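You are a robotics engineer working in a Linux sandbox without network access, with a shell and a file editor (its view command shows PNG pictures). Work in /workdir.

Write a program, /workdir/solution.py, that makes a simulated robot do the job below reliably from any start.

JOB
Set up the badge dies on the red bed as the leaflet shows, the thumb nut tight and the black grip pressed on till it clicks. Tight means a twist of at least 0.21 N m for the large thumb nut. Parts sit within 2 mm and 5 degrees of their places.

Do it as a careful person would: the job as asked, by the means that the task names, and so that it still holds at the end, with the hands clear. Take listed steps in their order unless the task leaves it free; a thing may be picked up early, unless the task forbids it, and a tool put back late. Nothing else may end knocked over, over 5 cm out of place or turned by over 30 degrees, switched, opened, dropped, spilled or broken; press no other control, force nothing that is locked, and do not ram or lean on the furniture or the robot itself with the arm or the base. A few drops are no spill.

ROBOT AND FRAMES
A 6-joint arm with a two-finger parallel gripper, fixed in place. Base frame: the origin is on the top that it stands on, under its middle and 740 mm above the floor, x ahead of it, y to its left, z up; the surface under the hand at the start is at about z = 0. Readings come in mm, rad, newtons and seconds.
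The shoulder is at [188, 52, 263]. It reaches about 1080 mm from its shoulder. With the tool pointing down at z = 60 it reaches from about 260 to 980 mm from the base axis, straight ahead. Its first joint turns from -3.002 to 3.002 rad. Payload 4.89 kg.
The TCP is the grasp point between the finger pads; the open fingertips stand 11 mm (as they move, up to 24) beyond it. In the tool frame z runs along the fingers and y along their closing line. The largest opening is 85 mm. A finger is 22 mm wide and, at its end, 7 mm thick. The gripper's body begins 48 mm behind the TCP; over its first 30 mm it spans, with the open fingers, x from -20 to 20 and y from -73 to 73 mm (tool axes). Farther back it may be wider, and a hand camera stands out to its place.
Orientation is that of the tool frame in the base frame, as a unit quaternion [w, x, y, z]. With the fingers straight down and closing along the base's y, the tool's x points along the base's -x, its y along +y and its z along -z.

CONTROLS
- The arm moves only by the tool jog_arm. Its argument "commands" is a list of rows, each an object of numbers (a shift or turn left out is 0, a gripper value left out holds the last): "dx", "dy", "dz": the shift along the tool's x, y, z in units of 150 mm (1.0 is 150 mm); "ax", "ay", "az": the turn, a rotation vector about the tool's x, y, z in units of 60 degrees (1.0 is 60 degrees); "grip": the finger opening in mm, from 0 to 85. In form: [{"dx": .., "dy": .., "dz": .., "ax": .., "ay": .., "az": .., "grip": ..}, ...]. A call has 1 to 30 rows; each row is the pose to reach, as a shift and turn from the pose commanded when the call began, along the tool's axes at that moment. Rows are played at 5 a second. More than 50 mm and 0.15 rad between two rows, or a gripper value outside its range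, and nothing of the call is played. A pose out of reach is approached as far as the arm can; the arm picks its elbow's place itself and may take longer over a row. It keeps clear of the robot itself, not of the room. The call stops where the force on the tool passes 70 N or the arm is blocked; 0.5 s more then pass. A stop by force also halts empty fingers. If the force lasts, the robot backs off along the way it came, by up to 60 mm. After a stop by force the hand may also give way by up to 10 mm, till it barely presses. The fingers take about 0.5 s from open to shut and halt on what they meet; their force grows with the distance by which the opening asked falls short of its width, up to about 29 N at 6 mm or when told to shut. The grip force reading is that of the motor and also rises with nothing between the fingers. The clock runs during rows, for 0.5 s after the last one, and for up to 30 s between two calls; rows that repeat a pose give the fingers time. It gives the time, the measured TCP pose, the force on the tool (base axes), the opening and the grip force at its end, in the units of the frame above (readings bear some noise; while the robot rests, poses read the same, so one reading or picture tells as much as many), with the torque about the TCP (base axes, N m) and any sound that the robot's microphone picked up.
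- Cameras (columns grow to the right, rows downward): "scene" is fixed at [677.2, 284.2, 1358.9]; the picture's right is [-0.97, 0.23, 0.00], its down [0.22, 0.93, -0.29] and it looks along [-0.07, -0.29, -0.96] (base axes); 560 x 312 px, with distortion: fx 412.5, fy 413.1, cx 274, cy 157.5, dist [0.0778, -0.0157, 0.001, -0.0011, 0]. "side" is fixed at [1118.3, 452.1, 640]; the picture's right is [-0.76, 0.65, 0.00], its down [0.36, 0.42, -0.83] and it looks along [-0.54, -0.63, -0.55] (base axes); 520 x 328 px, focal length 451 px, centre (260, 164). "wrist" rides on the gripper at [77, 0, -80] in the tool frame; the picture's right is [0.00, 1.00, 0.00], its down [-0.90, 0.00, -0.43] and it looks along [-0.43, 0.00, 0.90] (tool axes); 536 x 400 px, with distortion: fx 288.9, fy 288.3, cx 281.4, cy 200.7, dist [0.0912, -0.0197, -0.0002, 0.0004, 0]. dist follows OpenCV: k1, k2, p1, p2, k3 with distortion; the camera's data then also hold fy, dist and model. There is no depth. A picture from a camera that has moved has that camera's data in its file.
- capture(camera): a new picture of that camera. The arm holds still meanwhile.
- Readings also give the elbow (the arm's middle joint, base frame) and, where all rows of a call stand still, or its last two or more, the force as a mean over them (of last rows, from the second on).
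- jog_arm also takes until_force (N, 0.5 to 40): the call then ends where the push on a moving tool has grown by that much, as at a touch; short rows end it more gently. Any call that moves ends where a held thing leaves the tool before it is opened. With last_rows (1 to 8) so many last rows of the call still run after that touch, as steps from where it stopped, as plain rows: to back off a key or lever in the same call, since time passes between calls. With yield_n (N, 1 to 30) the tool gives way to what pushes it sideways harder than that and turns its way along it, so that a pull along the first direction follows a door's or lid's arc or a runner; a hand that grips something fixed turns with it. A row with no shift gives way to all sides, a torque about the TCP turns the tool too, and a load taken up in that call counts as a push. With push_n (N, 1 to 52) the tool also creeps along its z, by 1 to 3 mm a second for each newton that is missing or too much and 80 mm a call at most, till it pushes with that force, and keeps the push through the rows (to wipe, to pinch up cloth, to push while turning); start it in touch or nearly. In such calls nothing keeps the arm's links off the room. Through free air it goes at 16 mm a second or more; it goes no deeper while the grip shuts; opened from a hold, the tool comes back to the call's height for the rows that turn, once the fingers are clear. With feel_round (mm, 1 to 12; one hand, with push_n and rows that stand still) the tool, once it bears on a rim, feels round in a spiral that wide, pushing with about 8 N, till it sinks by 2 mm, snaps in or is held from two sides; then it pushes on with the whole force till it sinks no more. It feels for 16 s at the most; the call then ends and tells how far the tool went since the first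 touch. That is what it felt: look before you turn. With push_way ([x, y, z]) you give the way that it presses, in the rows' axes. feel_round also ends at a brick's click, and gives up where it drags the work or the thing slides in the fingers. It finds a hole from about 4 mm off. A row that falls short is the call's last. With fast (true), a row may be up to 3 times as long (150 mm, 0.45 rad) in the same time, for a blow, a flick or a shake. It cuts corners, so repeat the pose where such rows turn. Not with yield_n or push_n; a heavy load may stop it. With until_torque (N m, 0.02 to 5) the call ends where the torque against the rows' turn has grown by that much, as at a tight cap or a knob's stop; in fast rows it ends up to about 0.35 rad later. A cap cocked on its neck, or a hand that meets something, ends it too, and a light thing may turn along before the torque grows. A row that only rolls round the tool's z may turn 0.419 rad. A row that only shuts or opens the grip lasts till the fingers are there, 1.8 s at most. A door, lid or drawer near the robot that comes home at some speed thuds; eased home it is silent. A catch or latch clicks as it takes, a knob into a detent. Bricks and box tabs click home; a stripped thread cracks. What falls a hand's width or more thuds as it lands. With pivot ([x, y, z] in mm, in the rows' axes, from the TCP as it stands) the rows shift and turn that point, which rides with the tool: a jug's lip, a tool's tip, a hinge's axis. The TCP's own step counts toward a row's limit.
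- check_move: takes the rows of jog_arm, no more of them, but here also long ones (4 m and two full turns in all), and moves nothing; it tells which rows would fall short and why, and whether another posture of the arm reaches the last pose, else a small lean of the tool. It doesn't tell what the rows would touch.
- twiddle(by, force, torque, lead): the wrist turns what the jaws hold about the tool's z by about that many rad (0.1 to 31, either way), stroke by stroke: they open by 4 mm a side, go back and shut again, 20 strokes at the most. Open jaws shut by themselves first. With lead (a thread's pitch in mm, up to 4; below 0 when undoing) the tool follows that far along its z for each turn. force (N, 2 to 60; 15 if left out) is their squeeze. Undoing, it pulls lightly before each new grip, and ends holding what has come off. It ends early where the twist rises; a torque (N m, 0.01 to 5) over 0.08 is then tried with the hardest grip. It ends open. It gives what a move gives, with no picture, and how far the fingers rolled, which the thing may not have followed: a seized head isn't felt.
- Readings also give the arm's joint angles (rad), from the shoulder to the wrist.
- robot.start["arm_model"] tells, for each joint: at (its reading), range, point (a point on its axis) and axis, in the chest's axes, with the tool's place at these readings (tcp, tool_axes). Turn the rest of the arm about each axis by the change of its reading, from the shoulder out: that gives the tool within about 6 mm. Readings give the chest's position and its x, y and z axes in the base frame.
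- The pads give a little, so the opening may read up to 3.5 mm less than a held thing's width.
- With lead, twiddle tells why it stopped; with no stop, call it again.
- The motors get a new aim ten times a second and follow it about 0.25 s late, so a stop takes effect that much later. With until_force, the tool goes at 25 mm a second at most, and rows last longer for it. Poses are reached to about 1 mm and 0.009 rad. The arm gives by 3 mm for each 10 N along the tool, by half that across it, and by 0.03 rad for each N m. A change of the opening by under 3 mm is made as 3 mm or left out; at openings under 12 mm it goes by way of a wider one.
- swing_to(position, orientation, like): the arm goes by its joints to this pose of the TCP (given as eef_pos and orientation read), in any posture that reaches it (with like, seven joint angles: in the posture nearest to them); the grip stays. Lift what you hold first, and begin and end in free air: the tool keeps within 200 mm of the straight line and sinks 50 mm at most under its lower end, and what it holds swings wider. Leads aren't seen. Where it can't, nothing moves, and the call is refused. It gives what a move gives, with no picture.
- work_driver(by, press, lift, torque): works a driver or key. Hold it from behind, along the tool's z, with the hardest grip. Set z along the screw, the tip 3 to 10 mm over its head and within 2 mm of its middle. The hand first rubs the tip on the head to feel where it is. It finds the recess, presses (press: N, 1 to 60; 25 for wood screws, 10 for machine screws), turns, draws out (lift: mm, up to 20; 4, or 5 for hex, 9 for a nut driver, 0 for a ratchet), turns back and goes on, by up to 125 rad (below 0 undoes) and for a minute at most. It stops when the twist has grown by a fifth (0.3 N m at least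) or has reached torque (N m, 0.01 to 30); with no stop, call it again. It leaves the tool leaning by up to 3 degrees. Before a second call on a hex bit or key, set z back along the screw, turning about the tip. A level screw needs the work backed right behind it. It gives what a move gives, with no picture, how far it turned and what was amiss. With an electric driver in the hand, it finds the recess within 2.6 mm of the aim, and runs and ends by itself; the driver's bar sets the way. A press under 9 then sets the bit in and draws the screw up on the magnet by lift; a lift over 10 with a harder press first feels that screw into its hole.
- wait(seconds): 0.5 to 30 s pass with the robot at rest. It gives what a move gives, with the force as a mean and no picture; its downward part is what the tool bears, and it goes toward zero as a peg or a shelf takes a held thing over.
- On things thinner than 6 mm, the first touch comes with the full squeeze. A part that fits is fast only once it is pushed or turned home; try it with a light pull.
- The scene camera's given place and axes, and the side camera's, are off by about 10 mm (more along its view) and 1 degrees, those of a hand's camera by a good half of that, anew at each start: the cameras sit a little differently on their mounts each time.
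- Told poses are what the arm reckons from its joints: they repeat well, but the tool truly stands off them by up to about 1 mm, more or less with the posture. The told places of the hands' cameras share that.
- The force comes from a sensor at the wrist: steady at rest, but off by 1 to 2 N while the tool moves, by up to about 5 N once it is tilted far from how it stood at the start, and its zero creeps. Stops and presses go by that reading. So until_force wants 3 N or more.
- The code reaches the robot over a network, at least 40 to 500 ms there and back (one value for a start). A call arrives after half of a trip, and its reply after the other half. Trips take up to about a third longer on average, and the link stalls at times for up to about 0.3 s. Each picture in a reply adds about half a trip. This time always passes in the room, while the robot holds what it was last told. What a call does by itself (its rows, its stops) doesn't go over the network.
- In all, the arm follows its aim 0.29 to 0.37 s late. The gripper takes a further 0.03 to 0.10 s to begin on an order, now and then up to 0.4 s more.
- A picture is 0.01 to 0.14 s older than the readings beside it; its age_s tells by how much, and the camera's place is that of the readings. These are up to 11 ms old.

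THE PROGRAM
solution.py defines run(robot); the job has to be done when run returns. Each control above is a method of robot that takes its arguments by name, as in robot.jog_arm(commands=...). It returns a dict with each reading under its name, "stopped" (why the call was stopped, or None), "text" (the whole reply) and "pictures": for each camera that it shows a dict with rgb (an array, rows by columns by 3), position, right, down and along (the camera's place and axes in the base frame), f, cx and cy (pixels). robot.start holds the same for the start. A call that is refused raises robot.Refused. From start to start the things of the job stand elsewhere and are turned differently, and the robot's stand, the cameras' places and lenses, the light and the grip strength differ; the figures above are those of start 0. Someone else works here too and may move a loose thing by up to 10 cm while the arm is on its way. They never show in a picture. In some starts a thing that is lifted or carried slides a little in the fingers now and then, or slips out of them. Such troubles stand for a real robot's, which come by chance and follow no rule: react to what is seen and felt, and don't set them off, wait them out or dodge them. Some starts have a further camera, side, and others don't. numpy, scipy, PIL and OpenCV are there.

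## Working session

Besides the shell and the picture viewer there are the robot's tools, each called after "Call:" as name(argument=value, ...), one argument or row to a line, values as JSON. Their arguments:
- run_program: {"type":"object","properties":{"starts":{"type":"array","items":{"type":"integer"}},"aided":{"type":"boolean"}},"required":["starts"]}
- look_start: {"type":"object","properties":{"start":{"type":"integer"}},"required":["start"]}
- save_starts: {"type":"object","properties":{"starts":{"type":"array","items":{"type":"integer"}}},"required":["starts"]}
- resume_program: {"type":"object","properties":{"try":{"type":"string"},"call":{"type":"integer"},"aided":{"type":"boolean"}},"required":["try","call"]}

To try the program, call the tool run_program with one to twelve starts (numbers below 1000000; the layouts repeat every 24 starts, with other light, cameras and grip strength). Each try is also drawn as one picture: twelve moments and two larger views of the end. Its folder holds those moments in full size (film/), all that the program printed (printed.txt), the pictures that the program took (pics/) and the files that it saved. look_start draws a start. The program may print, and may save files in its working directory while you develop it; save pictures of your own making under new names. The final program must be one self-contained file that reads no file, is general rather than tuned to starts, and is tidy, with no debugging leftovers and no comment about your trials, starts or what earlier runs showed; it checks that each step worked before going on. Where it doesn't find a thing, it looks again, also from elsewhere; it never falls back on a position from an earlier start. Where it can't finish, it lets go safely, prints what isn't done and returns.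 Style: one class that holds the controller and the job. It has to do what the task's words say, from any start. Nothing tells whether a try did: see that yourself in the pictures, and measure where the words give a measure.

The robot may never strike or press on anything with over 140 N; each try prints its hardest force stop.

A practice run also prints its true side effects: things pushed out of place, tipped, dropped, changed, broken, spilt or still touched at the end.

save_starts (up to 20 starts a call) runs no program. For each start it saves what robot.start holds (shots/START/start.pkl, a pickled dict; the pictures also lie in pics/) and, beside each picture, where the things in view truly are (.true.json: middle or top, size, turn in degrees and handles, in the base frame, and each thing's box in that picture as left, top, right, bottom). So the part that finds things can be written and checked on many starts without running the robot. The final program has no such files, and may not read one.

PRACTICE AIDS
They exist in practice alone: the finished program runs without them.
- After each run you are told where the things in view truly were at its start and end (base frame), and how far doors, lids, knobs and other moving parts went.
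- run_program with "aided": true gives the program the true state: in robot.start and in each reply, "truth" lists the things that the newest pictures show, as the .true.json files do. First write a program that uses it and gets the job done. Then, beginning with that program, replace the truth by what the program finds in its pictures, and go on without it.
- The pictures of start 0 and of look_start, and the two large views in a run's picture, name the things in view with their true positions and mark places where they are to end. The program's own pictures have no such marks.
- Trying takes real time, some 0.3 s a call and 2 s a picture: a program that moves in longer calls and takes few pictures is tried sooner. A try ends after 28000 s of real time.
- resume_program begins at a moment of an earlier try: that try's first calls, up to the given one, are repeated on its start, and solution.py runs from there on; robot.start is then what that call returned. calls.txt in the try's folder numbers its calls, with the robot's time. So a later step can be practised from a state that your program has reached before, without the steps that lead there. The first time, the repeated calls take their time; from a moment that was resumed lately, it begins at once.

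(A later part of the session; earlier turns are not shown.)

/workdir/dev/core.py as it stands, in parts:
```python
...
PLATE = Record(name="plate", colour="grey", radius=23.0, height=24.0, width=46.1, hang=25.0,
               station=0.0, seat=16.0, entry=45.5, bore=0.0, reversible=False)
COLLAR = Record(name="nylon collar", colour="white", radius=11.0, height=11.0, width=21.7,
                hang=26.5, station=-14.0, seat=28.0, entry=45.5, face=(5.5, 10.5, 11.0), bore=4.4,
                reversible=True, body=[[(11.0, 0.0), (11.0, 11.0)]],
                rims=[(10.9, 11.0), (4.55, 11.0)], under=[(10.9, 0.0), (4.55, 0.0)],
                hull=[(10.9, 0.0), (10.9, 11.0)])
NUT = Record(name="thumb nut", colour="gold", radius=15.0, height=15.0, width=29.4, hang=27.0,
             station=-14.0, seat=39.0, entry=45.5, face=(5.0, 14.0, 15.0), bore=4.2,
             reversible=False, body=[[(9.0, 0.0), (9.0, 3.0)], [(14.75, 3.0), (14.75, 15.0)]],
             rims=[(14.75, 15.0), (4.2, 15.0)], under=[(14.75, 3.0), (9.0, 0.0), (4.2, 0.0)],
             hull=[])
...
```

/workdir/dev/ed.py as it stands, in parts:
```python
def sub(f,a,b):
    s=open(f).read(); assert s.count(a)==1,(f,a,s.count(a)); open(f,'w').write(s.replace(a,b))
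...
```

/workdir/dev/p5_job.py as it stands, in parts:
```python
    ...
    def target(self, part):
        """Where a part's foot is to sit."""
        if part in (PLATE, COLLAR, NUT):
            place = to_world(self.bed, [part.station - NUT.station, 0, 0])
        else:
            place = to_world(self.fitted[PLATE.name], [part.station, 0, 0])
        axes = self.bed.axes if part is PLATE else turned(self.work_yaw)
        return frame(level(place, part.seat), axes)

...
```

```bash
cd /workdir/dev && cat p4_motion.py
```

```text
class BadgeDieSetter:
    """The arm's controller and the job."""

    def __init__(self, robot):
        self.robot = robot
        self.shoulder = (np.array(robot.start["chest position"], float)
                         + robot.start["arm_model"]["point"][0])
        self.mount = np.zeros(6)  # the hand camera's offset from its told pose
        self.bed = None
        self.leaflet = None
        self.overview = []  # views of the whole table
        self.work_yaw = 0.0  # the hand's yaw over the bed
        self.loose = {}  # by name, the poses of parts that stand on the table,
        self.fitted = {}  # of those that are in their places,
        self.fallen = {}  # and where those were last known that now have to be sought
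        self.held = None  # the part in the fingers, with its poses in the tool frame
        self.moved_aside = set()
        self.blocked = []  # grasps at which the fingers met something on the way down
        self.stud_search = itertools.cycle(np.array(STUD_SEARCH))
        self.clicked = False
        self.note(robot.start)
        self.adopt_measured_pose()

    # Readings and plain moves

    def note(self, reply):
        w, x, y, z = reply["orientation"]
        self.tool = frame(reply["eef_pos"], Rotation.from_quat([x, y, z, w]).as_matrix())
        self.gap = reply["finger_gap"]
        self.reply = reply
        self.clicked |= any(sound in str(reply.get("heard")) for sound in ("snap", "click"))
        return reply

    def adopt_measured_pose(self):
        """Takes the measured pose as the commanded one, after a call that ended on its own."""
        self.aim = frame(self.tool.place, self.tool.axes)
        yaw, bank, tilt = Rotation.from_matrix(self.tool.axes @ FINGERS_DOWN).as_euler("ZXY")
        joints = self.reply["joint angles"]
        rough = np.pi + joints[0] - joints[-1]
        self.pose = tool_pose(self.tool.place, rough + wrapped(yaw - rough), tilt, bank)

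    def rows(self, poses, grip=None):
        rows = []
        for pose in poses:
            shift = to_local(self.aim, pose.place) / 150
            turn = rotation_vector(self.aim.axes.T @ pose.axes) / np.radians(60)
            rows.append(dict(zip(("dx", "dy", "dz", "ax", "ay", "az"),
                                 map(float, np.r_[shift, turn]))))
            if grip is not None:
                rows[-1]["grip"] = float(grip)
        return rows

    def follow(self, poses, grip=None, **options):
        """Runs through tool poses; tells whether a touch that was asked for ended the move."""
        for first in range(0, len(poses), 22):
            chunk = poses[first:first + 22]
            reply = self.note(self.robot.jog_arm(commands=self.rows(chunk, grip), **options))
            goal = chunk[-1]
            miss = self.tool.place - goal.place
            if reply["stopped"] or np.linalg.norm(miss) > 10:
                self.adopt_measured_pose()
                if "as much as was asked" in (reply["stopped"] or ""):
                    return True
                raise InterruptedError(reply["stopped"] or "the arm fell short")
            # The arm lands within a step of the commanded pose, so only the mean miss is drift.
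            drift = rotation(0.3 * rotation_vector(self.tool.axes @ goal.axes.T))
            self.aim, self.pose = frame(goal.place + 0.3 * miss, drift @ goal.axes), goal
        return False

    def move(self, pose, step=30.0, grip=None, **options):
        return self.follow(in_steps(self.pose, pose, step) + [pose], grip, **options)

    def settle(self, pose, tolerance=0.55):
        """Repeats the approach to a pose till the measured one agrees with it."""
        for _ in range(4):
            slant = np.linalg.norm(rotation_vector(self.tool.axes @ pose.axes.T))
            miss = self.tool.place - pose.place
            if np.hypot(*miss[:2]) < tolerance and abs(miss[2]) < 1.0 and slant < 0.011:
                return
            self.move(pose)

    def push(self, force, **options):
        """Pushes along the fingers with a steady force, then eases off."""
        self.note(self.robot.jog_arm(commands=[{}] * 7, push_n=force, **options))
        log('   push', force, options, self.tool.place, self.reply['contact_force'], self.reply['stopped'], self.reply.get('felt'))  #D
        self.note(self.robot.jog_arm(commands=[{}] * 7, push_n=2))
        self.adopt_measured_pose()

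    def set_grip(self, gap):
        self.note(self.robot.jog_arm(commands=[{"grip": float(gap)}]))

    def squeeze(self, yielding=False):
        """Shuts the fingers in small steps, so that they meet the part gently."""
        rows = [{"grip": float(gap)} for gap in self.gap - np.arange(4, 24, 4) if gap > 12]
        if yielding:
            self.note(self.robot.jog_arm(commands=rows + [{"grip": 0.0}] * 6, yield_n=8))
        else:
            self.note(self.robot.jog_arm(commands=rows + [{"grip": 0.0}]))
        if yielding or self.reply["stopped"]:
            self.adopt_measured_pose()
            self.set_grip(0)

    # Planning

    def posture(self, pose):
        """The arm's span, its last joint's angle and spheres on its links at a tool pose."""
        wrist = pose.place - HAND * pose.axes[:, 2] - self.shoulder
        bearing = (np.arctan2(wrist[1], wrist[0])
                   - np.arcsin(min(WRIST_OFFSET / np.hypot(*wrist[:2]), 1)))
        left = turned(bearing)[:, 1]
        knuckle = wrist - WRIST_LINK * unit(np.cross(pose.axes[:, 2], left)) - WRIST_OFFSET * left
        span = np.linalg.norm(knuckle)
        along = np.clip((span ** 2 + UPPER_ARM ** 2 - FOREARM ** 2) / (2 * span), 0, UPPER_ARM)
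        elbow = (along * knuckle + np.sqrt(UPPER_ARM ** 2 - along ** 2)
                 * np.cross(knuckle, left)) / span
        centres = [elbow + (knuckle - elbow) * share for share in np.linspace(0, 1, 7)]
        centres += [knuckle + WRIST_OFFSET * left * share for share in (-0.1, 0.5, 1)] + [wrist]
        rough = np.pi + bearing - pose.yaw
        roll = rough + wrapped(np.arctan2(left @ pose.axes[:, 0], left @ pose.axes[:, 1]) - rough)
        ahead = turned(bearing)[:, 0]
        return Record(span=span * np.sign(knuckle @ ahead), roll=roll, lean=-elbow @ ahead,
                      centres=np.array(centres) + self.shoulder)

    def spheres(self, pose, gap):
        """The centres and radii of spheres on the hand and the arm, and which are on the hand."""
        hand, arm = hand_spheres(gap), self.posture(pose).centres
        radii = np.r_[hand[:, 3], ELBOW_RADIUS, np.full(len(arm) - 1, LINK_RADIUS)]
        return np.vstack([to_world(pose, hand[:, :3]), arm]), radii, radii < LINK_RADIUS

    def facing(self, place, yaw, tilt=0.0, bank=0.0):
        """A tool pose, its yaw shifted by whole turns into the last joint's range."""
        roll = self.posture(tool_pose(place, yaw, tilt, bank)).roll
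        return tool_pose(place, yaw + roll - wrapped(roll), tilt, bank)

    def room(self, pose, gap):
        """The least margin that a pose leaves to the furniture and to the arm's limits."""
        arm, longest = self.posture(pose), max(SPAN_LIMITS[1], self.posture(self.pose).span + 1)
        limit = min(arm.span - SPAN_LIMITS[0], longest - arm.span,
                    300 * (ROLL_LIMIT - abs(arm.roll)), BACK_LEAN_LIMIT - arm.lean)
        if limit < 0:
            return limit - 100
        centres, radii, on_hand = self.spheres(pose, gap)
        margins = [self.distance_to_furniture(centres) - radii]
        if self.leaflet is not None:
            margins.append((distance_to_walls(self.leaflet, centres) - radii)[on_hand])
        if self.held:
            margins.append(self.distance_to_furniture(self.held_body(pose)))
        return float(np.concatenate(margins).min())

    def distance_to_furniture(self, points):
        distances = [distance_to_block(block(frame(STAND_MIDDLE), *STAND_SIZE), points),
                     np.linalg.norm((points - POST_PLACE)[:, :2], axis=1) - POST_RADIUS]
        if self.leaflet is not None:
            distances.append(distance_to_leaflet(self.leaflet, points))
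        return np.min(distances, axis=0)

    def held_body(self, pose):
        """Points on the held part, with the tool at a pose."""
        return body_of(self.held.part, absolute(pose, self.held.seat))

    def bed_middle(self):
        return frame(to_world(self.bed, [BED_MIDDLE, 0, 0]), self.bed.axes)

    def bed_block(self):
        return block(self.bed_middle(), BED_LENGTH, BED_WIDTH, BED_TOP)

    def assembly(self):
        """A block around all that stands on the bed."""
        if self.fitted:
            return block(self.bed_middle(), PLATE_LENGTH + 6, 48, ASSEMBLY_TOP)
        return block(self.bed, 60, 30, STUD_TOP[2])

    def known_parts(self, without):
        places = {**self.fallen, **self.loose, **self.fitted}
        return [(part, places[part.name]) for part in PARTS
                if part is not without and part.name in places]

    def obstacles(self, without):
        """Blocks for the bed, its lugs, its stud and all parts but one."""
        blocks = [self.bed_block(), block(self.bed_middle(), BED_LENGTH + 44, 24, 12.0),
                  block(self.bed, 0, 0, STUD_TOP[2], 4.0)]
        for part, pose in self.known_parts(without):
            if part is PLATE:
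                blocks += [block(frame(tip), 0, 0, tip[2], 5.0) for tip in to_world(pose, PEG_TIPS)]
                blocks.append(block(pose, PLATE_LENGTH, PLATE_WIDTH, pose.place[2] + PLATE_TOP))
            else:
                blocks.append(footprint(part, pose))
        return blocks

    def clearance(self, pose, gap, obstacles):
        """How far the hand and the arm keep from low obstacles."""
        centres, radii, _ = self.spheres(pose, gap)
        distances = [distance_to_block(obstacle, centres) for obstacle in obstacles]
        over_table = np.where(radii > 20, centres[:, 2], np.inf)
        return float((np.min(distances + [over_table], axis=0) - radii).min())

    def depth_under(self, pose, gap):
        """How far the hand, or what it holds, reaches under the TCP."""
        hand = hand_spheres(gap)
        lowest = (to_world(pose, hand[:, :3])[:, 2] - hand[:, 3]).min()
        if self.held:
            lowest = min(lowest, self.held_body(pose)[:, 2].min())
        return pose.place[2] - lowest

    def least_height(self, pose, gap):
        """How high the TCP has to travel at a spot: a held part goes low, except over the bed."""
        if self.leaflet is None:
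            return LEAFLET_HEIGHT + 45
        floor = ASSEMBLY_TOP + 15
        if self.held:
            near = distance_across(self.assembly(), self.held_body(pose)).min()
            near -= 60 * np.hypot(*pose.axes[:2, 2])
            floor = np.interp(near, [16, 32], [self.assembly().top + 10, CARRY_HEIGHT])
        return floor + self.depth_under(pose, gap)

    def route(self, goal, via, floor, gap):
        """Tool poses to a goal: straight up, across at a height that clears all, straight down."""
        corners = np.array([self.pose.place] + via + [goal.place])[:, :2]
        lengths = np.r_[0, np.cumsum(np.linalg.norm(np.diff(corners, axis=0), axis=1) + 1e-6)]
        step = 16 if self.held else 36
        count = int(np.ceil(max(lengths[-1] / step, rows_to_turn(self.pose, goal), 1)))
        across = []
        for share in np.linspace(0, 1, count + 1):
            pose = between(self.pose, goal, share)
            pose.place[:2] = [np.interp(share * lengths[-1], lengths, c) for c in corners.T]
            pose.place[2] = max(pose.place[2], floor, self.least_height(pose, gap))
            across.append(pose)
        poses = [self.pose]
        for pose in [across[0]] + across + [across[-1], goal]:
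            poses += in_steps(poses[-1], pose, 25 if self.held else 44)
        return poses[1:] + [goal]

    def detours(self, goal):
        """Lists of points to go by: none, along the bed, farther out or in, round the shoulder."""
        start, detours = self.pose.place, [[]]
        if self.bed is not None:
            along = np.clip(to_local(self.bed, [start, goal.place])[:, 0], -150, 300)
            feet = [to_world(self.bed, [x, 0, 0]) for x in along]
            detours += [feet[:1], feet[1:], feet, [self.bed.place]]
        halfway = (start + goal.place) / 2
        outward = unit(level(halfway - self.shoulder))
        detours += [[halfway + distance * outward] for distance in (80, 180, -80)]
        swing = np.sign(wrapped(self.toward_base(goal.place) - self.toward_base(start)))
        return detours + [[self.shoulder + turned(swing * turn) @ (start - self.shoulder)
                           for turn in (0.1, 0.2, 0.4)]]

    def travel(self, goal, grip=None, liked=()):
        """Goes to a pose by the first route that keeps well clear, or else by the clearest."""
        gap = self.gap if grip is None else max(grip, self.gap)
        detours = [list(liked)] + self.detours(goal)
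        ends = min(self.room(self.pose, gap), self.room(goal, gap))
        best = (-np.inf, None)
        for floor, via in itertools.product((0.0, SURVEY_HEIGHT), detours):
            if floor and best[0] >= min(8, ends - 1):
                break
            poses = self.route(goal, via, floor, gap)
            room = min(self.room(pose, gap) for pose in poses)
            if room > best[0]:
                best = (room, poses)
            if room >= min(25, ends - 1):
                break
        if best[0] < min(15, ends - 1): log('   ROUTE', round(best[0]), round(ends), self.pose.place.round(), goal.place.round())  #D
        if best[0] < min(0, self.room(self.pose, gap) - 4):
            raise InterruptedError("there is no clear way for the arm")
        self.follow(best[1], grip)

    def viewpoint(self, target, height, slant, yaws):
        """The handiest pose that puts the camera at a height, or higher, seeing a point aslant."""
        for rise in (0, 50, 100, 170, 250):
            options = []
            for tilt, yaw, extra in itertools.product((0, -0.25, 0.25, 0.5), yaws, (0, 0.25, 0.5)):
                if not -0.06 < slant + extra - tilt < 0.6:
                    continue
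                back = (height + rise - target[2]) * np.tan(slant + extra)
                camera = level(target, height + rise) + back * turned(yaw)[:, 0]
                pose = self.facing(camera - tool_pose(UP, yaw, tilt).axes @ CAMERA_PLACE, yaw, tilt)
                room = self.room(pose, WIDE_OPEN)
                cost = (max(0, 35 - room) / 5 + 4 * extra + 2 * abs(tilt)
                        + 0.5 * abs(wrapped(yaw - yaws[0])) + 0.1 * abs(pose.yaw - self.pose.yaw))
                if room > 8:
                    options.append((cost, pose))
            if options:
                return min(options, key=FIRST)[1]
        raise InterruptedError("there is no clear place to look from")

    # Looking

    def look(self, camera="wrist"):
        return self.view_of(self.robot.capture(camera=camera), camera)

    def view_of(self, reply, camera):
        if camera != "wrist":
            return make_view(reply["pictures"][camera])
        view = make_view(reply["pictures"][camera], self.mount)
        view.tool = self.tool
        mask_hand(view, self.tool, self.gap)
        return view

    def look_at(self, target, height, slant, yaws):
        self.travel(self.viewpoint(target, height, slant, yaws))
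        return self.look()

    def tour(self, stations):
        """Yields a picture for each station (target, height, slant, yaws) that can be reached."""
        for station in stations:
            try:
                view = self.look_at(*station)
            except InterruptedError:
                log('   SKIPPED', __import__('sys').exc_info()[1], station[0])  #D
                continue
            view.target = station[0]
            yield view

    def high_over(self, spot, turn=0.0, height=SURVEY_HEIGHT + 80):
        """A station that looks nearly straight down on a spot."""
        return level(spot), height, 0.15, self.all_yaws(self.toward_base(spot) + turn)

    def all_yaws(self, first):
        return first + np.radians([0, 30, -30, 60, -60, 90, -90, 120, -120, 150, -150, 180])

    def toward_base(self, point):
        """The yaw that puts the camera between the robot and a point."""
        return float(np.arctan2(*(self.shoulder - point)[1::-1]))

    def spot_bed(self, views, centre, reach, cell):
        grid = grid_around(level(centre, BED_TOP), reach, cell)
        red, _ = seen_from_above(views, "red", grid)
        white, _ = seen_from_above(views, "white", grid)
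        half = np.array([BED_LENGTH, -BED_WIDTH, BED_WIDTH]) / 2
        score, pose = best_patch(red, grid, half, half + [25, -25, 25],
                                 np.radians(np.arange(0, 180, 4)),
                                 1 - 0.8 * cv2.blur(white, (int(200 / cell),) * 2))
        return frame(level(pose.place), pose.axes) if score > 0.3 else None

    def rise_to_look(self):
        """Opens the hand and takes it up, and outward if the elbow would lean too far back."""
        top = shifted(self.pose, UP * max(0, SURVEY_HEIGHT - self.pose.place[2]))
        excess = max(0, self.posture(top).lean + 20 - BACK_LEAN_LIMIT)
        with suppress(InterruptedError):
            self.move(between(self.pose, top, 0.5), grip=WIDE_OPEN)
            self.move(shifted(top, excess * unit(level(top.place - self.shoulder))))

    def find_bed(self):
        """Finds the bed roughly, where a fixed camera shows it or else by sweeping the table."""
        start = self.robot.start
        views = [self.view_of(start, name) for name in start["pictures"] if name != "wrist"]
        hints = [self.spot_bed([view], self.shoulder, 1000, 6) for view in views]
        bearing = self.toward_base(self.pose.place) + np.pi
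        spots = [hint.place for hint in hints if hint is not None]
        spots += [self.shoulder + 550 * turned(bearing + turn)[:, 0] for turn in (0, 0.7, -0.7)]
        for view in self.tour(map(self.high_over, spots)):
            middle = self.spot_bed([view], view.target, 350, 3)
            if middle is not None:
                return middle
        raise RuntimeError("the red bed was not found")

    def find_leaflet(self, views, middle):
        """Finds the leaflet by its foot, where paper meets wood; tells whether it was there."""
        grid = grid_around(middle.place, 480, 3)
        paper, _ = seen_from_above(views, "white", grid)
        half, across, found = LEAFLET_WIDTH / 2, to_local(middle, grid)[..., 1], []
        for side, turn in ((1, 0), (-1, np.pi)):
            angles = heading(middle) + turn + np.radians(np.arange(-30, 31, 1.5))
            found.append(best_patch(paper, grid, (half, 0, 15), (half + 60, -15, 15), angles,
                                    side * across > 70))
        score, foot = max(found, key=FIRST)
        if score > 0.3:
            self.leaflet = frame(level(to_world(foot, [0, -5, 0])), foot.axes)
        return score > 0.3

    def survey(self, middle):
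        """Pictures of the table along the bed, from high up, till they show the leaflet."""
        spots = [to_world(middle, [along, 0, 0]) for along in (-290, 0, 290)]
        spots.sort(key=lambda spot: apart(spot, self.shoulder))
        views = []
        for turn in (0, 1.2, -1.2):
            views += self.tour(self.high_over(spot, turn) for spot in spots)
            if views and self.find_leaflet(views, middle):
                return views
        raise RuntimeError("the leaflet, which the arm has to keep clear of, was not found")

    def calibrate(self, middle):
        """Circles the bed to find its exact pose and how the hand camera sits on its mount."""
        views, home = [], self.toward_base(middle.place)
        home += wrapped(2 * (heading(middle) - home)) / 2
        rounds = ([(-2.3, 160, 0.3), (-1.2, 240, 0.4), (0, 160, 0.45), (1.2, 160, 0.25),
                   (2.3, 230, 0.3)], [(1.7, 200, 0.3), (0.6, 230, 0.2), (-0.6, 170, 0.3)])
        for stations in rounds:
            views += self.tour((level(middle.place, BED_TOP), height + BED_TOP, slant,
                                home + turn + np.array([0, 0.25, -0.25, 0.5, -0.5]))
                               for turn, height, slant in stations)
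            fitted, self.mount, agreeing = fit_bed_and_mount(views, middle)
            if agreeing > 35:
                break
        else:
            raise RuntimeError("the bed's outline could not be measured")
        ends = [fitted.axes, fitted.axes @ turned(np.pi)]
        beds = [frame(fitted.place - BED_MIDDLE * axes[:, 0], axes) for axes in ends]
        tips = np.array([[STUD_TOP, PIN_TOP]])
        self.bed = min(beds, key=lambda bed: sum(
            sample(view.tones[..., 0], project(view, to_world(bed, tips))).sum() for view in views))
        return views

    def get_bearings(self):
        """Finds the bed, the leaflet and the parts, and calibrates the hand camera."""
        self.rise_to_look()
        middle = self.find_bed()
        overview = self.survey(middle)
        close = self.calibrate(middle)
        for view in overview:
            remount(view, self.mount)
        self.find_leaflet(overview + close, middle)
        self.take_stock(overview)
        self.overview = overview + close
        along = [self.facing(level(self.bed.place, 80), heading(self.bed) + turn)
                 for turn in (0, np.pi)]
        self.work_yaw = min(along, key=lambda pose: abs(self.posture(pose).roll)).yaw
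```

View /workdir/runs/059_start4026/film.png

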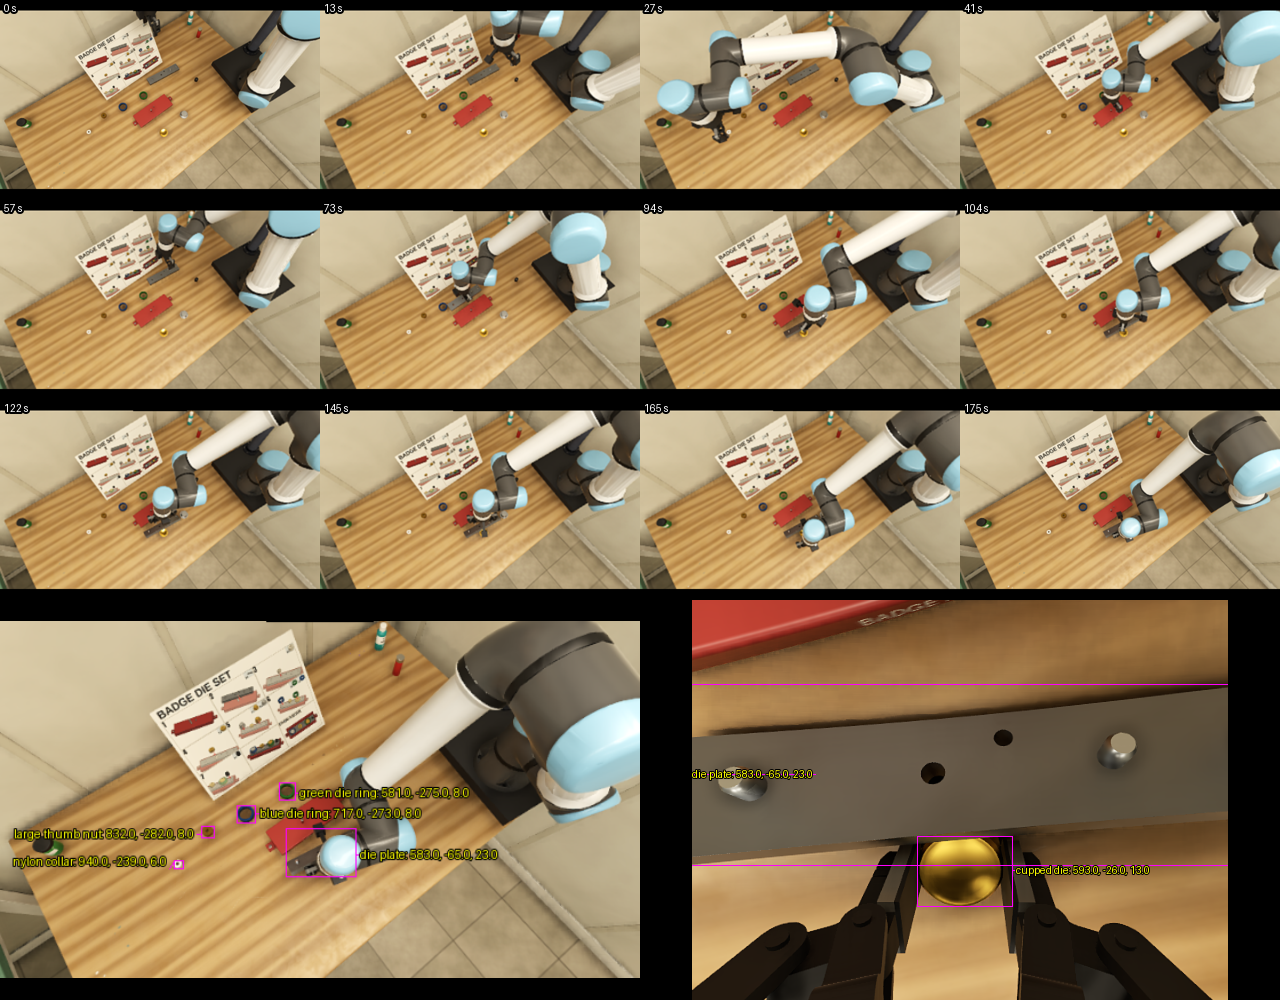

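View /workdir/runs/058_start4008/film.png

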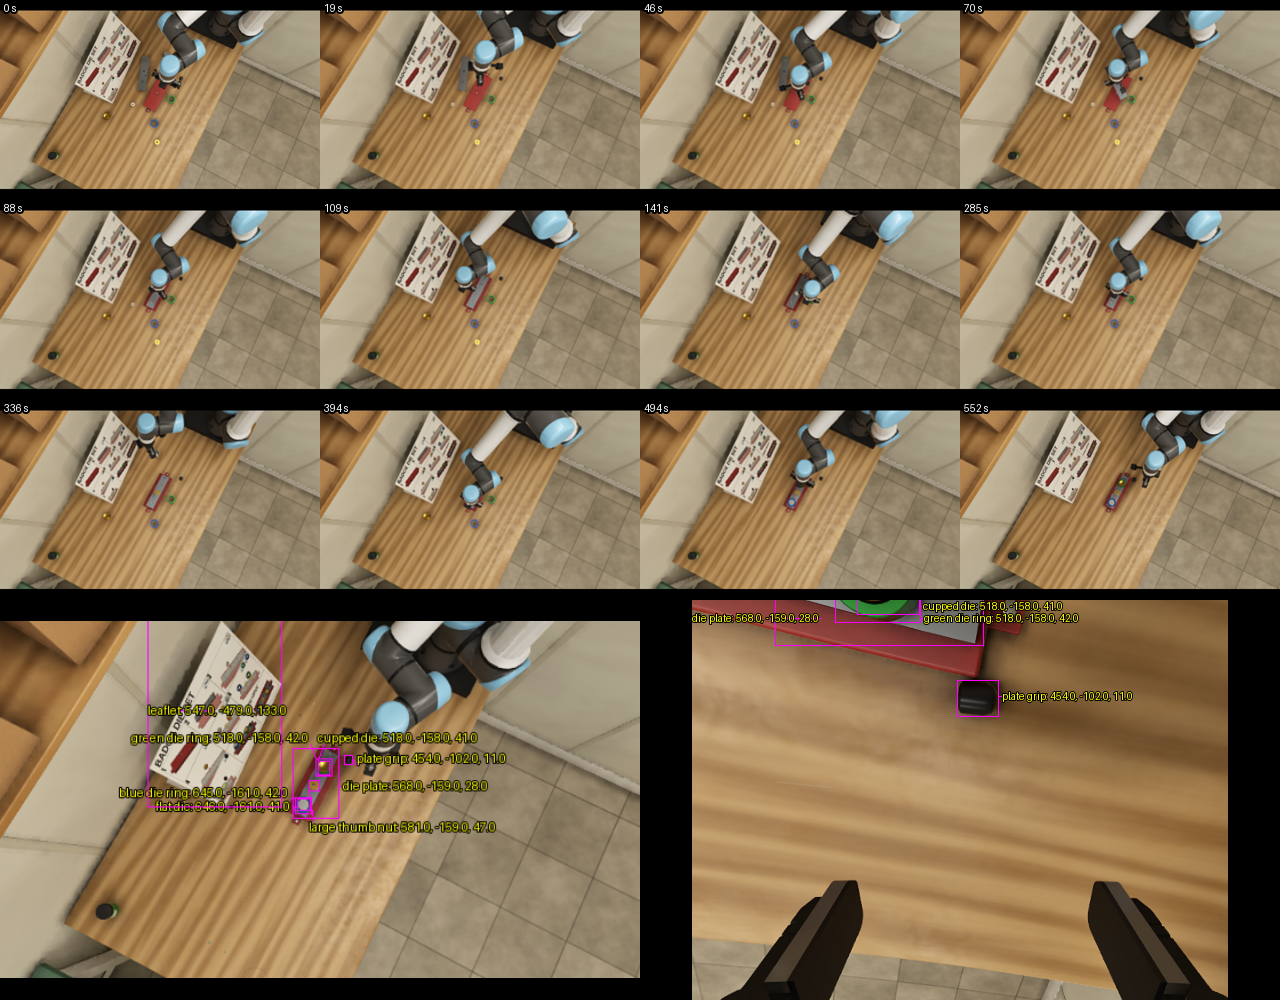

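```bash
cd /workdir && cat runs/059_start4026/calls.txt | cut -c1-150 | sed -n 20,80p; ls runs/059_start4026/pics | grep png; cat dev/build.sh; ls dev
```

```text
20 45.0 s capture
21 48.8 s jog_arm
22 49.0 s capture
23 57.4 s jog_arm
24 58.5 s jog_arm
25 58.6 s capture
26 61.8 s jog_arm
27 61.9 s capture
28 63.3 s jog_arm
29 65.7 s jog_arm
30 67.9 s jog_arm
31 68.1 s capture
32 72.9 s jog_arm
33 73.0 s capture
34 77.8 s jog_arm
35 79.2 s jog_arm
36 80.4 s jog_arm
37 81.9 s jog_arm
38 84.2 s jog_arm
39 84.3 s capture
40 87.8 s jog_arm
41 88.0 s capture
42 93.7 s jog_arm
43 93.8 s capture
44 98.5 s jog_arm
45 98.7 s capture
46 103.8 s jog_arm
47 103.9 s capture
48 107.8 s jog_arm
49 108.0 s capture
50 113.7 s jog_arm
51 113.8 s capture
52 118.3 s jog_arm
53 118.5 s capture
54 122.4 s jog_arm
55 122.6 s capture
56 127.6 s jog_arm
57 127.7 s capture
58 133.5 s jog_arm
59 133.6 s capture
60 138.1 s jog_arm
61 138.3 s capture
62 144.6 s jog_arm
63 146.2 s jog_arm
64 146.4 s capture
65 152.4 s jog_arm
66 152.6 s capture
67 158.8 s jog_arm
68 159.9 s jog_arm
69 160.1 s capture
70 164.8 s jog_arm
71 165.0 s capture
72 168.5 s jog_arm
73 168.7 s capture
74 170.1 s jog_arm
75 172.4 s jog_arm
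76 174.5 s jog_arm
77 174.7 s capture
000_scene.png
000_side.png
000_wrist.png
005_wrist.png
009_wrist.png
013_wrist.png
016_wrist.png
019_wrist.png
021_wrist.png
024_wrist.png
026_wrist.png
029_wrist.png
033_wrist.png
035_wrist.png
040_wrist.png
043_wrist.png
051_wrist.png
053_wrist.png
056_wrist.png
058_wrist.png
061_wrist.png
064_wrist.png
067_wrist.png
069_wrist.png
072_wrist.png
074_wrist.png
077_wrist.png
079_wrist.png
083_wrist.png
086_wrist.png
089_wrist.png
092_wrist.png
094_wrist.png
099_wrist.png
#!/bin/bash
cd /workdir/dev
cat p1_head.py p2_geom.py p3_view.py p4_motion.py p5_job.py > all.py
grep -v '#D$' all.py > core.py
if [ "$1" = final ]; then cp core.py ../solution.py; else cat all.py dbg.py $1 > ../solution.py; fi
python3 -c "import ast;ast.parse(open('/workdir/solution.py').read())"
a.png
aim.npy
all.py
b.png
ba.py
bak
base.py
brief.sh
build.sh
c.png
chk.py
collect.py
core.py
cross.txt
dbg.py
drop.py
drop2.py
drop3.py
drop4.py
e.py
ed.py
fix0.npy
geo.py
geo0.pkl
good_021.py
good_033.py
good_042.py
good_047.py
good_058.py
lay.py
layouts.pkl
lib.py
lint.py
m_scene0.png
m_scene1.png
m_side0.png
m_side1.png
m_wrist0.png
m_wrist1.png
mech.py
mont.py
nut.py
p1_head.py
p2_geom.py
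p3_view.py
p4_motion.py
p5_job.py
r.py
rows.sh
show.sh
t1.py
t10.py
t11.py
t12.py
t13.py
t14.py
t15.py
t16.py
t17.py
t18.py
t19.py
t2.py
t20.py
t21.py
t22.py
t23.py
t24.py
t25.py
t26.py
t27.py
t28.py
t29.py
t3.py
t30.py
t31.py
t32.py
t33.py
t34.py
t35.py
t36.py
t37.py
t38.py
t4.py
t5.py
t6.py
t7.py
t8.py
t9.py
vis.py
x1.py
x2.py
x3.py
x4.py
```

```bash
cd /workdir/dev && cat p2_geom.py
```

```text
def turned(angle):
    """The rotation by an angle about the vertical."""
    c, s = np.cos(angle), np.sin(angle)
    return np.array([[c, -s, 0.0], [s, c, 0.0], [0.0, 0.0, 1.0]])


def rotation(vector):
    return Rotation.from_rotvec(vector).as_matrix()


def rotation_vector(matrix):
    return Rotation.from_matrix(matrix).as_rotvec()


def wrapped(angle):
    return (angle + np.pi) % (2 * np.pi) - np.pi


def unit(vectors):
    return vectors / (np.linalg.norm(vectors, axis=-1, keepdims=True) + 1e-12)


def level(point, z=0.0):
    return np.array([point[0], point[1], z], float)


def apart(a, b):
    """The horizontal distance between two points."""
    return float(np.hypot(a[0] - b[0], a[1] - b[1]))


def frame(place, axes=None):
    return Record(place=np.array(place, float), axes=np.eye(3) if axes is None else axes)


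def to_world(pose, points):
    return np.asarray(points, float) @ pose.axes.T + pose.place


def to_local(pose, points):
    return (np.asarray(points, float) - pose.place) @ pose.axes


def relative(base, pose):
    return frame(to_local(base, pose.place), base.axes.T @ pose.axes)


def absolute(base, pose):
    return frame(to_world(base, pose.place), base.axes @ pose.axes)


def heading(pose):
    return float(np.arctan2(pose.axes[1, 0], pose.axes[0, 0]))


def tool_pose(place, yaw, tilt=0.0, bank=0.0):
    """Fingers down, the camera's side toward yaw; then banked sideways and tilted off that side."""
    axes = turned(yaw) @ rotation([bank, 0.0, 0.0]) @ rotation([0.0, tilt, 0.0]) @ FINGERS_DOWN
    return Record(place=np.array(place, float), axes=axes, yaw=yaw, tilt=tilt, bank=bank)


def angles_of(pose):
    return np.array([pose.yaw, pose.tilt, pose.bank])


def shifted(pose, shift):
    return tool_pose(pose.place + shift, *angles_of(pose))


def raised(pose, rise):
    """A tool pose drawn back by a height: straight up, or along the fingers' faces if it banks."""
    way = tool_pose(UP, pose.yaw, bank=pose.bank).axes[:, 2] if abs(pose.bank) > 0.1 else UP
    return shifted(pose, way / way[2] * rise)


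def level_with(pose, other):
    """A tool pose, raised or lowered to the height of another."""
    return raised(pose, other.place[2] - pose.place[2])


def between(a, b, share):
    return tool_pose(a.place + (b.place - a.place) * share,
                     *(angles_of(a) + (angles_of(b) - angles_of(a)) * share))


def rows_to_turn(a, b):
    """How many rows the hand needs to turn from one tool pose to another."""
    turn = np.linalg.norm(angles_of(b) - angles_of(a))
    return turn * (1 + max(abs(a.bank), abs(b.bank)) / 2) / TURN_PER_ROW


def in_steps(a, b, step):
    """Evenly spaced tool poses after a, up to and with b."""
    count = int(np.ceil(max(np.linalg.norm(b.place - a.place) / step, rows_to_turn(a, b), 1)))
    return [between(a, b, (i + 1) / count) for i in range(count)]


def fingertip(gap):
    """How far the fingertips stand beyond the TCP at this opening."""
    return float(np.interp(gap, [0, 22, 30, 46, 60, 85], [24.4, 24.1, 23.7, 21.7, 19.2, 11.0]))


def hand_spheres(gap):
    """Spheres (x, y, z, radius; tool frame) that cover the fingers, the gripper and its camera."""
    tip, half = fingertip(gap), gap / 2
    side = [(x, half + 3.5, tip - 3.5, 4.5) for x in (-7, 0, 7)]
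    side += [(x, half + 5, tip - 11, 6.5) for x in (-5, 5)]
    side += [(x, half + 6, tip - 20, 8) for x in (-5, 5)]
    side += [(0, half + 13, tip - 42, 15), (0, min(half + 14, 50), -55, 25)]
    middle = [(0, 0, z, 45) for z in (-95, -140, -190)] + [(77, 0, -90, 35)]
    return np.array(side + [(x, -y, z, r) for x, y, z, r in side] + middle, float)


def block(pose, length, width, top, radius=0.0):
    """An upright obstacle: a rectangle, grown by a radius."""
    return Record(pose=pose, half=np.array([length, width]) / 2, top=top, radius=radius)


def distance_across(obstacle, points):
    outside = np.maximum(np.abs(to_local(obstacle.pose, points)[..., :2]) - obstacle.half, 0)
    return np.linalg.norm(outside, axis=-1) - obstacle.radius


def distance_to_block(obstacle, points):
    across = np.maximum(distance_across(obstacle, points), 0)
    return np.hypot(across, np.maximum(points[..., 2] - obstacle.top, 0))


def distance_to_leaflet(leaflet, points):
    """The leaflet's frame lies in the middle of its foot, with y toward its back."""
    local = to_local(leaflet, points)
    section, face = local[:, 1:], np.array([LEAFLET_LEAN, LEAFLET_HEIGHT])
    nearest = np.clip(section @ face / (face @ face), 0, 1)[:, None] * face
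    gap = np.linalg.norm(section - nearest, axis=1)
    behind = section[:, 0] * LEAFLET_HEIGHT > section[:, 1] * LEAFLET_LEAN
    gap[behind & (section[:, 1] < LEAFLET_HEIGHT)] = 0
    return np.hypot(gap, np.maximum(np.abs(local[:, 0]) - LEAFLET_WIDTH / 2, 0))


def distance_to_walls(leaflet, points):
    """Walls may stand at the robot's end of the table, and at a slant right behind the leaflet."""
    x, y, _ = to_local(leaflet, points).T
    lengthwise = np.round(leaflet.axes[:, 0])
    return np.minimum(points @ lengthwise * np.sign(leaflet.place @ lengthwise),
                      LEAFLET_DEPTH - 0.3 * np.maximum(abs(x) - LEAFLET_WIDTH / 2, 0) - y)


def circle(radius, z, count=24):
    angles = np.linspace(0, 2 * np.pi, count, endpoint=False)
    return np.column_stack([radius * np.cos(angles), radius * np.sin(angles), np.full(count, z)])


def pieces_of(part):
    """A part's convex pieces, each as points in the part's frame."""
    if part is PLATE:
        return [lattice(PLATE_LENGTH, PLATE_WIDTH, PLATE_TOP, (9, 2, 2))]
    return [np.vstack([circle(*ring) for ring in piece]) for piece in part.body]


def body_of(part, pose):
    return to_world(pose, np.vstack(pieces_of(part) + (PEG_TIPS if part is PLATE else [])))


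def middle_of(part, pose):
    return to_world(pose, UP * (PLATE_TOP if part is PLATE else part.height) / 2)


def reoriented(part, pose, axes):
    """A part's pose with other axes, but with its middle in the same place."""
    return frame(middle_of(part, pose) - middle_of(part, frame(np.zeros(3), axes)), axes)


def turned_over(part, pose, axis=(1, 0, 0)):
    """A part's pose after half a turn about one of its own axes."""
    return reoriented(part, pose, pose.axes @ rotation(np.pi * np.array(axis)))


def on_table(pose):
    return frame(level(pose.place), pose.axes)


def lean_of(pose):
    """The angle between a frame's z and the vertical."""
    return float(np.arccos(np.clip(pose.axes[2, 2], -1, 1)))


def footprint(part, pose):
    if part is PLATE:
        return block(pose, PLATE_LENGTH, PLATE_WIDTH, pose.place[2] + part.height)
    return block(pose, 0, 0, pose.place[2] + part.height, part.radius)


def lattice(length, width, height, counts=(15, 15, 15)):
    """Points that fill a box, which stands on the origin."""
    x, y, z = np.meshgrid(*[np.linspace(-0.5, 0.5, count) for count in counts])
    return np.column_stack([x.ravel() * length, y.ravel() * width, (z.ravel() + 0.5) * height])


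def leaflet_points(leaflet):
    """Points that fill the leaflet and its stand."""
    x, y, z = (lattice(LEAFLET_WIDTH, 1, 1) + [0, 0.5, 0]).T
    return to_world(leaflet, np.column_stack([x, y * (1 - z) * LEAFLET_DEPTH + z * LEAFLET_LEAN,
                                              z * LEAFLET_HEIGHT]))
```

```bash
cd /workdir && cat dev/mont.py; python3 - <<'E'
import cv2,numpy as np
d='runs/059_start4026/pics/'
n=['040','043','051','053','056','058','061','067','072','077','079','083']
im=[cv2.resize(cv2.imread(d+k+'_wrist.png'),(402,300)) for k in n]
for i,k in zip(im,n): cv2.putText(i,k,(5,20),0,0.7,(0,255,255),2)
cv2.imwrite('dev/a.png',np.vstack([np.hstack(im[i:i+4]) for i in (0,4,8)]))
E
```

```text
import pickle,cv2,numpy as np,json
for cam in ['scene','side','wrist']:
  for part in range(2):
    ims=[]
    for i in range(part*12,part*12+12):
        d=pickle.load(open(f'shots/{i}/start.pkl','rb'))
        if cam in d['pictures']:
            im=d['pictures'][cam]['rgb'][:,:,::-1].copy()
        else: im=np.zeros((328,520,3),np.uint8)
        cv2.putText(im,str(i),(5,20),0,0.7,(0,255,255),2)
        ims.append(im)
    h=max(i.shape[0] for i in ims);w=max(i.shape[1] for i in ims)
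    ims=[cv2.copyMakeBorder(i,0,h-i.shape[0],0,w-i.shape[1],0) for i in ims]
    cv2.imwrite(f'dev/m_{cam}{part}.png',np.vstack([np.hstack(ims[r*3:r*3+3]) for r in range(4)]))
for i in range(24):
    d=pickle.load(open(f'shots/{i}/start.pkl','rb'))
    th={}
    for c in d['pictures']:
        for t in json.load(open(f'shots/{i}/pics/000_{c}.true.json'))['things']: th[t['name']]=t
    print(i,d['eef_pos'],{c:(p['rgb'].shape[:2],round(p['f'])) for c,p in d['pictures'].items()}, d['pictures']['scene']['position'])
    print('   ','; '.join(f"{n} {t['centre'][0]:.0f},{t['centre'][1]:.0f},{t['centre'][2]:.0f} y{t['yaw']:.0f} {[int(s) for s in t['size']]}" for n,t in th.items()))
```

View /workdir/dev/a.png

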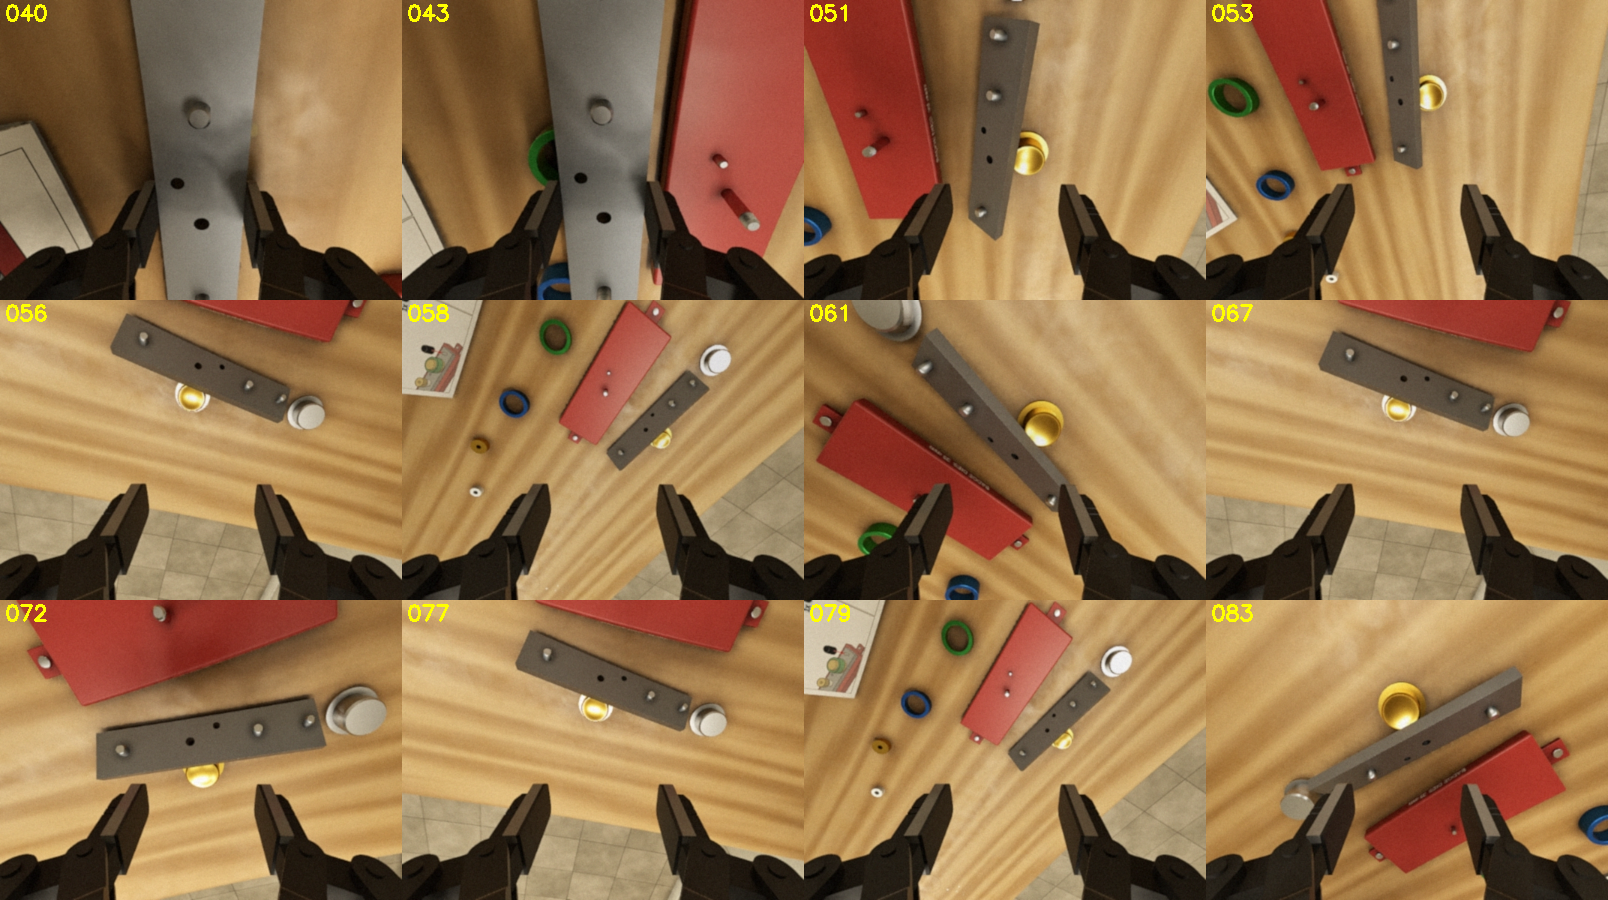

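```bash
cd /workdir/dev && cat ed.py dbg.py; sed -n 266,282p p5_job.py; grep -h "set down" ../runs/*/printed.txt | awk '{print $NF}' | sort -n | awk '{a[NR]=$1} END{print NR; for(i=1;i<=NR;i++) printf "%s ", a[i]; print ""}'
```

```text
def sub(f,a,b):
    s=open(f).read(); assert s.count(a)==1,(f,a,s.count(a)); open(f,'w').write(s.replace(a,b))
def cut(f,a,b,new):
    s=open(f).read(); assert s.count(a)==1,(f,a,s.count(a)); i=s.index(a); j=s.index(b,i); open(f,'w').write(s[:i]+new+s[j:])


import pickle, time as _time, builtins
_log=open('log.txt','w')
TN={'plate':'die plate','nylon collar':'nylon collar','thumb nut':'large thumb nut','flat die':'flat die','cupped die':'cupped die','blue ring':'blue die ring','green ring':'green die ring','black grip':'plate grip'}
def log(*a): builtins.print(*a,file=_log,flush=True)
np.set_printoptions(suppress=True,legacy='1.25') if int(np.__version__[0])>=2 else np.set_printoptions(suppress=True)
SPY=None
def truth(part):
    t=SPY.truth.get(TN[part.name])
    return '' if not t else 'T'+str([int(c) for c in t['centre']])+f" y{t['yaw']:.0f} t{t['tilt']}"
def true_offset(part,pose):
    t=SPY.truth.get(TN[part.name])
    return '' if not t else 'off'+str((to_local(pose,t['centre'])-UP*part.height/2).round(1))
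class Spy:
    def __init__(s, robot, save=True):
        s.r=robot; s.start=robot.start; s.Refused=robot.Refused; s.n=0; s.calls=0; s.truth={}; s.job=None; s.save=save; s.tag=''
        s.take(robot.start)
    def take(s,o):
        for t in o.get('truth') or []: s.truth[t['name']]=t
    def __getattr__(s,k):
        f=getattr(s.r,k)
        def g(**kw):
            o=f(**kw); s.calls+=1
            if k=='capture':
                s.take(o); s.n+=1
                if s.save:
                    import inspect
                    st=inspect.stack()[1:9]; chain=[f.function for f in st]
                    part=next((f.frame.f_locals['part'].name for f in st if 'part' in f.frame.f_locals),'')
                    j=s.job; state={a:b for a,b in vars(j).items() if a not in('robot','overview','reply','stud_search')}
                    pickle.dump(dict(reply=o,camera=kw['camera'],chain=chain,tag=part,call=s.calls,**state),open(f'v{s.calls:03d}.pkl','wb'))
            elif k!='check_move':
                heard=[l for l in o['text'].split('\n') if l.startswith('heard')]
                if heard or (o.get('stopped') and 'until_force' not in kw and k!='twiddle') or 'left the' in (o.get('stopped') or ''): log(f'   [{s.calls}] {k}',heard,(o.get('stopped') or '').split(';')[0],o['eef_pos'],o['finger_gap'])
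            return o
        return g
JOB=BadgeDieSetter
def run(robot):
    global SPY
    SPY=Spy(robot); j=JOB(SPY); SPY.job=j
    try: j.run()
    except RuntimeError as e: log('FAILED',e); print('FAILED',e)
    finally: log('calls',SPY.calls,'pictures',SPY.n,'cpu',round(_time.process_time()),'time',j.reply['time'])
        return self.facing(place - level(foot.place, lowest), *angles)

    def let_go(self, height):
        """Opens the fingers and draws them back till they are clear of a height."""
        self.set_grip(min(self.gap + 14, WIDE_OPEN))
        self.held = None
        rise = height + self.depth_under(self.pose, self.gap) - self.pose.place[2]
        self.move(raised(self.pose, max(rise, 5)), step=15)

    def free_spots(self, part):
        """Yields clear places on the table, the handiest first."""
        grid = grid_around(self.bed_middle().place, 450, 15)
        bare = cv2.blur(seen_from_above(self.overview, "wood", grid)[0], (7, 7)).ravel()
        spots = grid.reshape(-1, 3)
        line = np.linspace(-90, 90, 7) if part is PLATE else [0]
        shape = [spots + along * self.bed.axes[:, 0] for along in line]
        clear = np.min([distance_across(obstacle, points) for points in shape
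0
```

```bash
cd /workdir/dev && python3 - <<'E'
from ed import sub
sub('p5_job.py','''        if part in (PLATE, COLLAR, NUT):
            place''','''        if part in (COLLAR, NUT, PLATE) or PLATE.name not in self.fitted:
            place''')
E
./build.sh; cat t35.py
```

```text
import pickle, numpy as np, glob, os, json, sys, time
import core as C
from lib import TN
np.set_printoptions(precision=0,suppress=True,linewidth=170)
LAY=pickle.load(open('layouts.pkl','rb'))
C.fit_part=lambda views,part,pose,fr:(pose,1.0)
C.refind=lambda view,part,pose,r:(pose,1.0)
C.stands_on_its_head=lambda *a:False
C.seen_from_above=lambda views,col,grid:(np.ones(grid.shape[:2],np.float32),None)
class Rb:
    class Refused(Exception): pass
class Dry(C.BadgeDieSetter):
    def follow(self,poses,grip=None,**o):
        self.n+=1
        worst=min(self.room(p,self.gap) for p in poses[::3]+poses[-1:]) if not self.in_travel else 0
        if worst<0: self.ev.append(f'{self.cur.name}:ROOM{worst:.0f}@{sys._getframe(2).f_code.co_name}')
        self.pose=poses[-1]; self.tool=C.frame(self.pose.place,self.pose.axes)
        if grip is not None: self.gap=grip
        return False
    def travel(self,*a,**k):
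        self.in_travel=True
        try: super().travel(*a,**k)
        except InterruptedError: self.ev.append(f'{self.cur.name}:noway@{sys._getframe(1).f_code.co_name}'); raise
        finally: self.in_travel=False
    def set_grip(self,g): self.gap=self.held.part.width if self.held and g==0 else g
    def squeeze(self,y=False): self.gap=self.cur.width
    def look(self,camera='wrist'): return C.Record()
    def take_stock(self,v): return [p for p in C.PARTS if p.name in self.loose]
    def hover_over(self,part):
        self.cur=part; r=super().hover_over(part); self.cur=part; return r
    def above_seat(self,part): return part.entry-part.seat if part is C.NUT else 0
    def tighten(self): return True
    def press_home(self): self.let_go(63); return True
    def set_down(self): self.downs.append(self.held.part.name); super().set_down()
    def draw_plate_clear(self,pose):
        super().draw_plate_clear(pose); self.ev.append('draw')
        along=np.clip(C.to_local(self.bed_middle(),pose.place)[0],-70,70)
        self.loose['plate']=C.frame(pose.place+35*C.unit(C.level(pose.place-C.to_world(self.bed_middle(),[along,0,0]))),pose.axes)
def wf(L):
    mid=C.to_world(L['bed'],[12.2,0,0]); return C.frame(mid,C.turned(np.round(C.heading(L['leaflet'])/(np.pi/2))*np.pi/2))
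def setup(A,B,flip):
    r=Rb(); r.start=pickle.load(open(f'../shots/{B}/start.pkl' if B<22 else f'../shots/{B+96}/start.pkl','rb'))
    j=Dry(r); j.ev=[]; j.downs=[]; j.n=0; j.in_travel=False; j.cur=C.PLATE
    j.bed,j.leaflet=LAY[B]['bed'],LAY[B]['leaflet']
    fa,fb=wf(LAY[A]),wf(LAY[B])
    mirror=np.sign(C.to_local(fa,j.shoulder)[0]*C.to_local(fb,j.shoulder)[0])
    for part in C.PARTS:
        t=LAY[A]['T'][TN[part.name]]; q=C.to_local(fa,C.level(t['centre']))*[mirror,1,1]
        yaw=(np.radians(t['yaw'])-C.heading(fa))*mirror+C.heading(fb)+flip*np.pi
        pose=C.frame(C.to_world(fb,q),C.turned(yaw))
        if j.distance_to_furniture(C.body_of(part,pose)).min()<15 or not 250<C.apart(pose.place,j.shoulder)<900:
            if part is C.PLATE: return None
            continue
        j.loose[part.name]=pose
    al=[j.facing(C.level(j.bed.place,80),C.heading(j.bed)+t) for t in(0,np.pi)]
    j.work_yaw=min(al,key=lambda p:abs(j.posture(p).roll)).yaw
    j.pose=j.facing(C.level(j.bed.place,200),j.work_yaw); j.tool=C.frame(j.pose.place,j.pose.axes)
    return j
def one(a):
    j=setup(*a)
    if j is None: return None
    start=dict(j.loose)
    for part in C.PARTS:
        if part.name not in j.loose: j.fitted[part.name]=j.target(part); continue
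        try: j.fit(part)
        except RuntimeError as e:
            j.ev.append(f'FAIL {e} {start[part.name].place} leaf {C.to_local(j.leaflet,start[part.name].place)}'); j.held=None; j.loose.pop(part.name,0); j.fitted[part.name]=j.target(part)
            j.pose=j.facing(C.level(j.bed.place,200),j.work_yaw)
        if len(sys.argv)>2: break
    many=[d for d in set(j.downs) if j.downs.count(d)>1]
    ev=list(dict.fromkeys(e for e in j.ev if e!='draw'))
    return f'{a} {ev} {many}' if ev or many else ''
if __name__=='__main__':
    from multiprocessing import Pool
    todo=eval(sys.argv[1]); k=0
    with Pool(2) as P:
        for o in P.imap(one,todo):
            k+=o is not None
            if o: print(o,flush=True)
    print(k,'of',len(todo))
```

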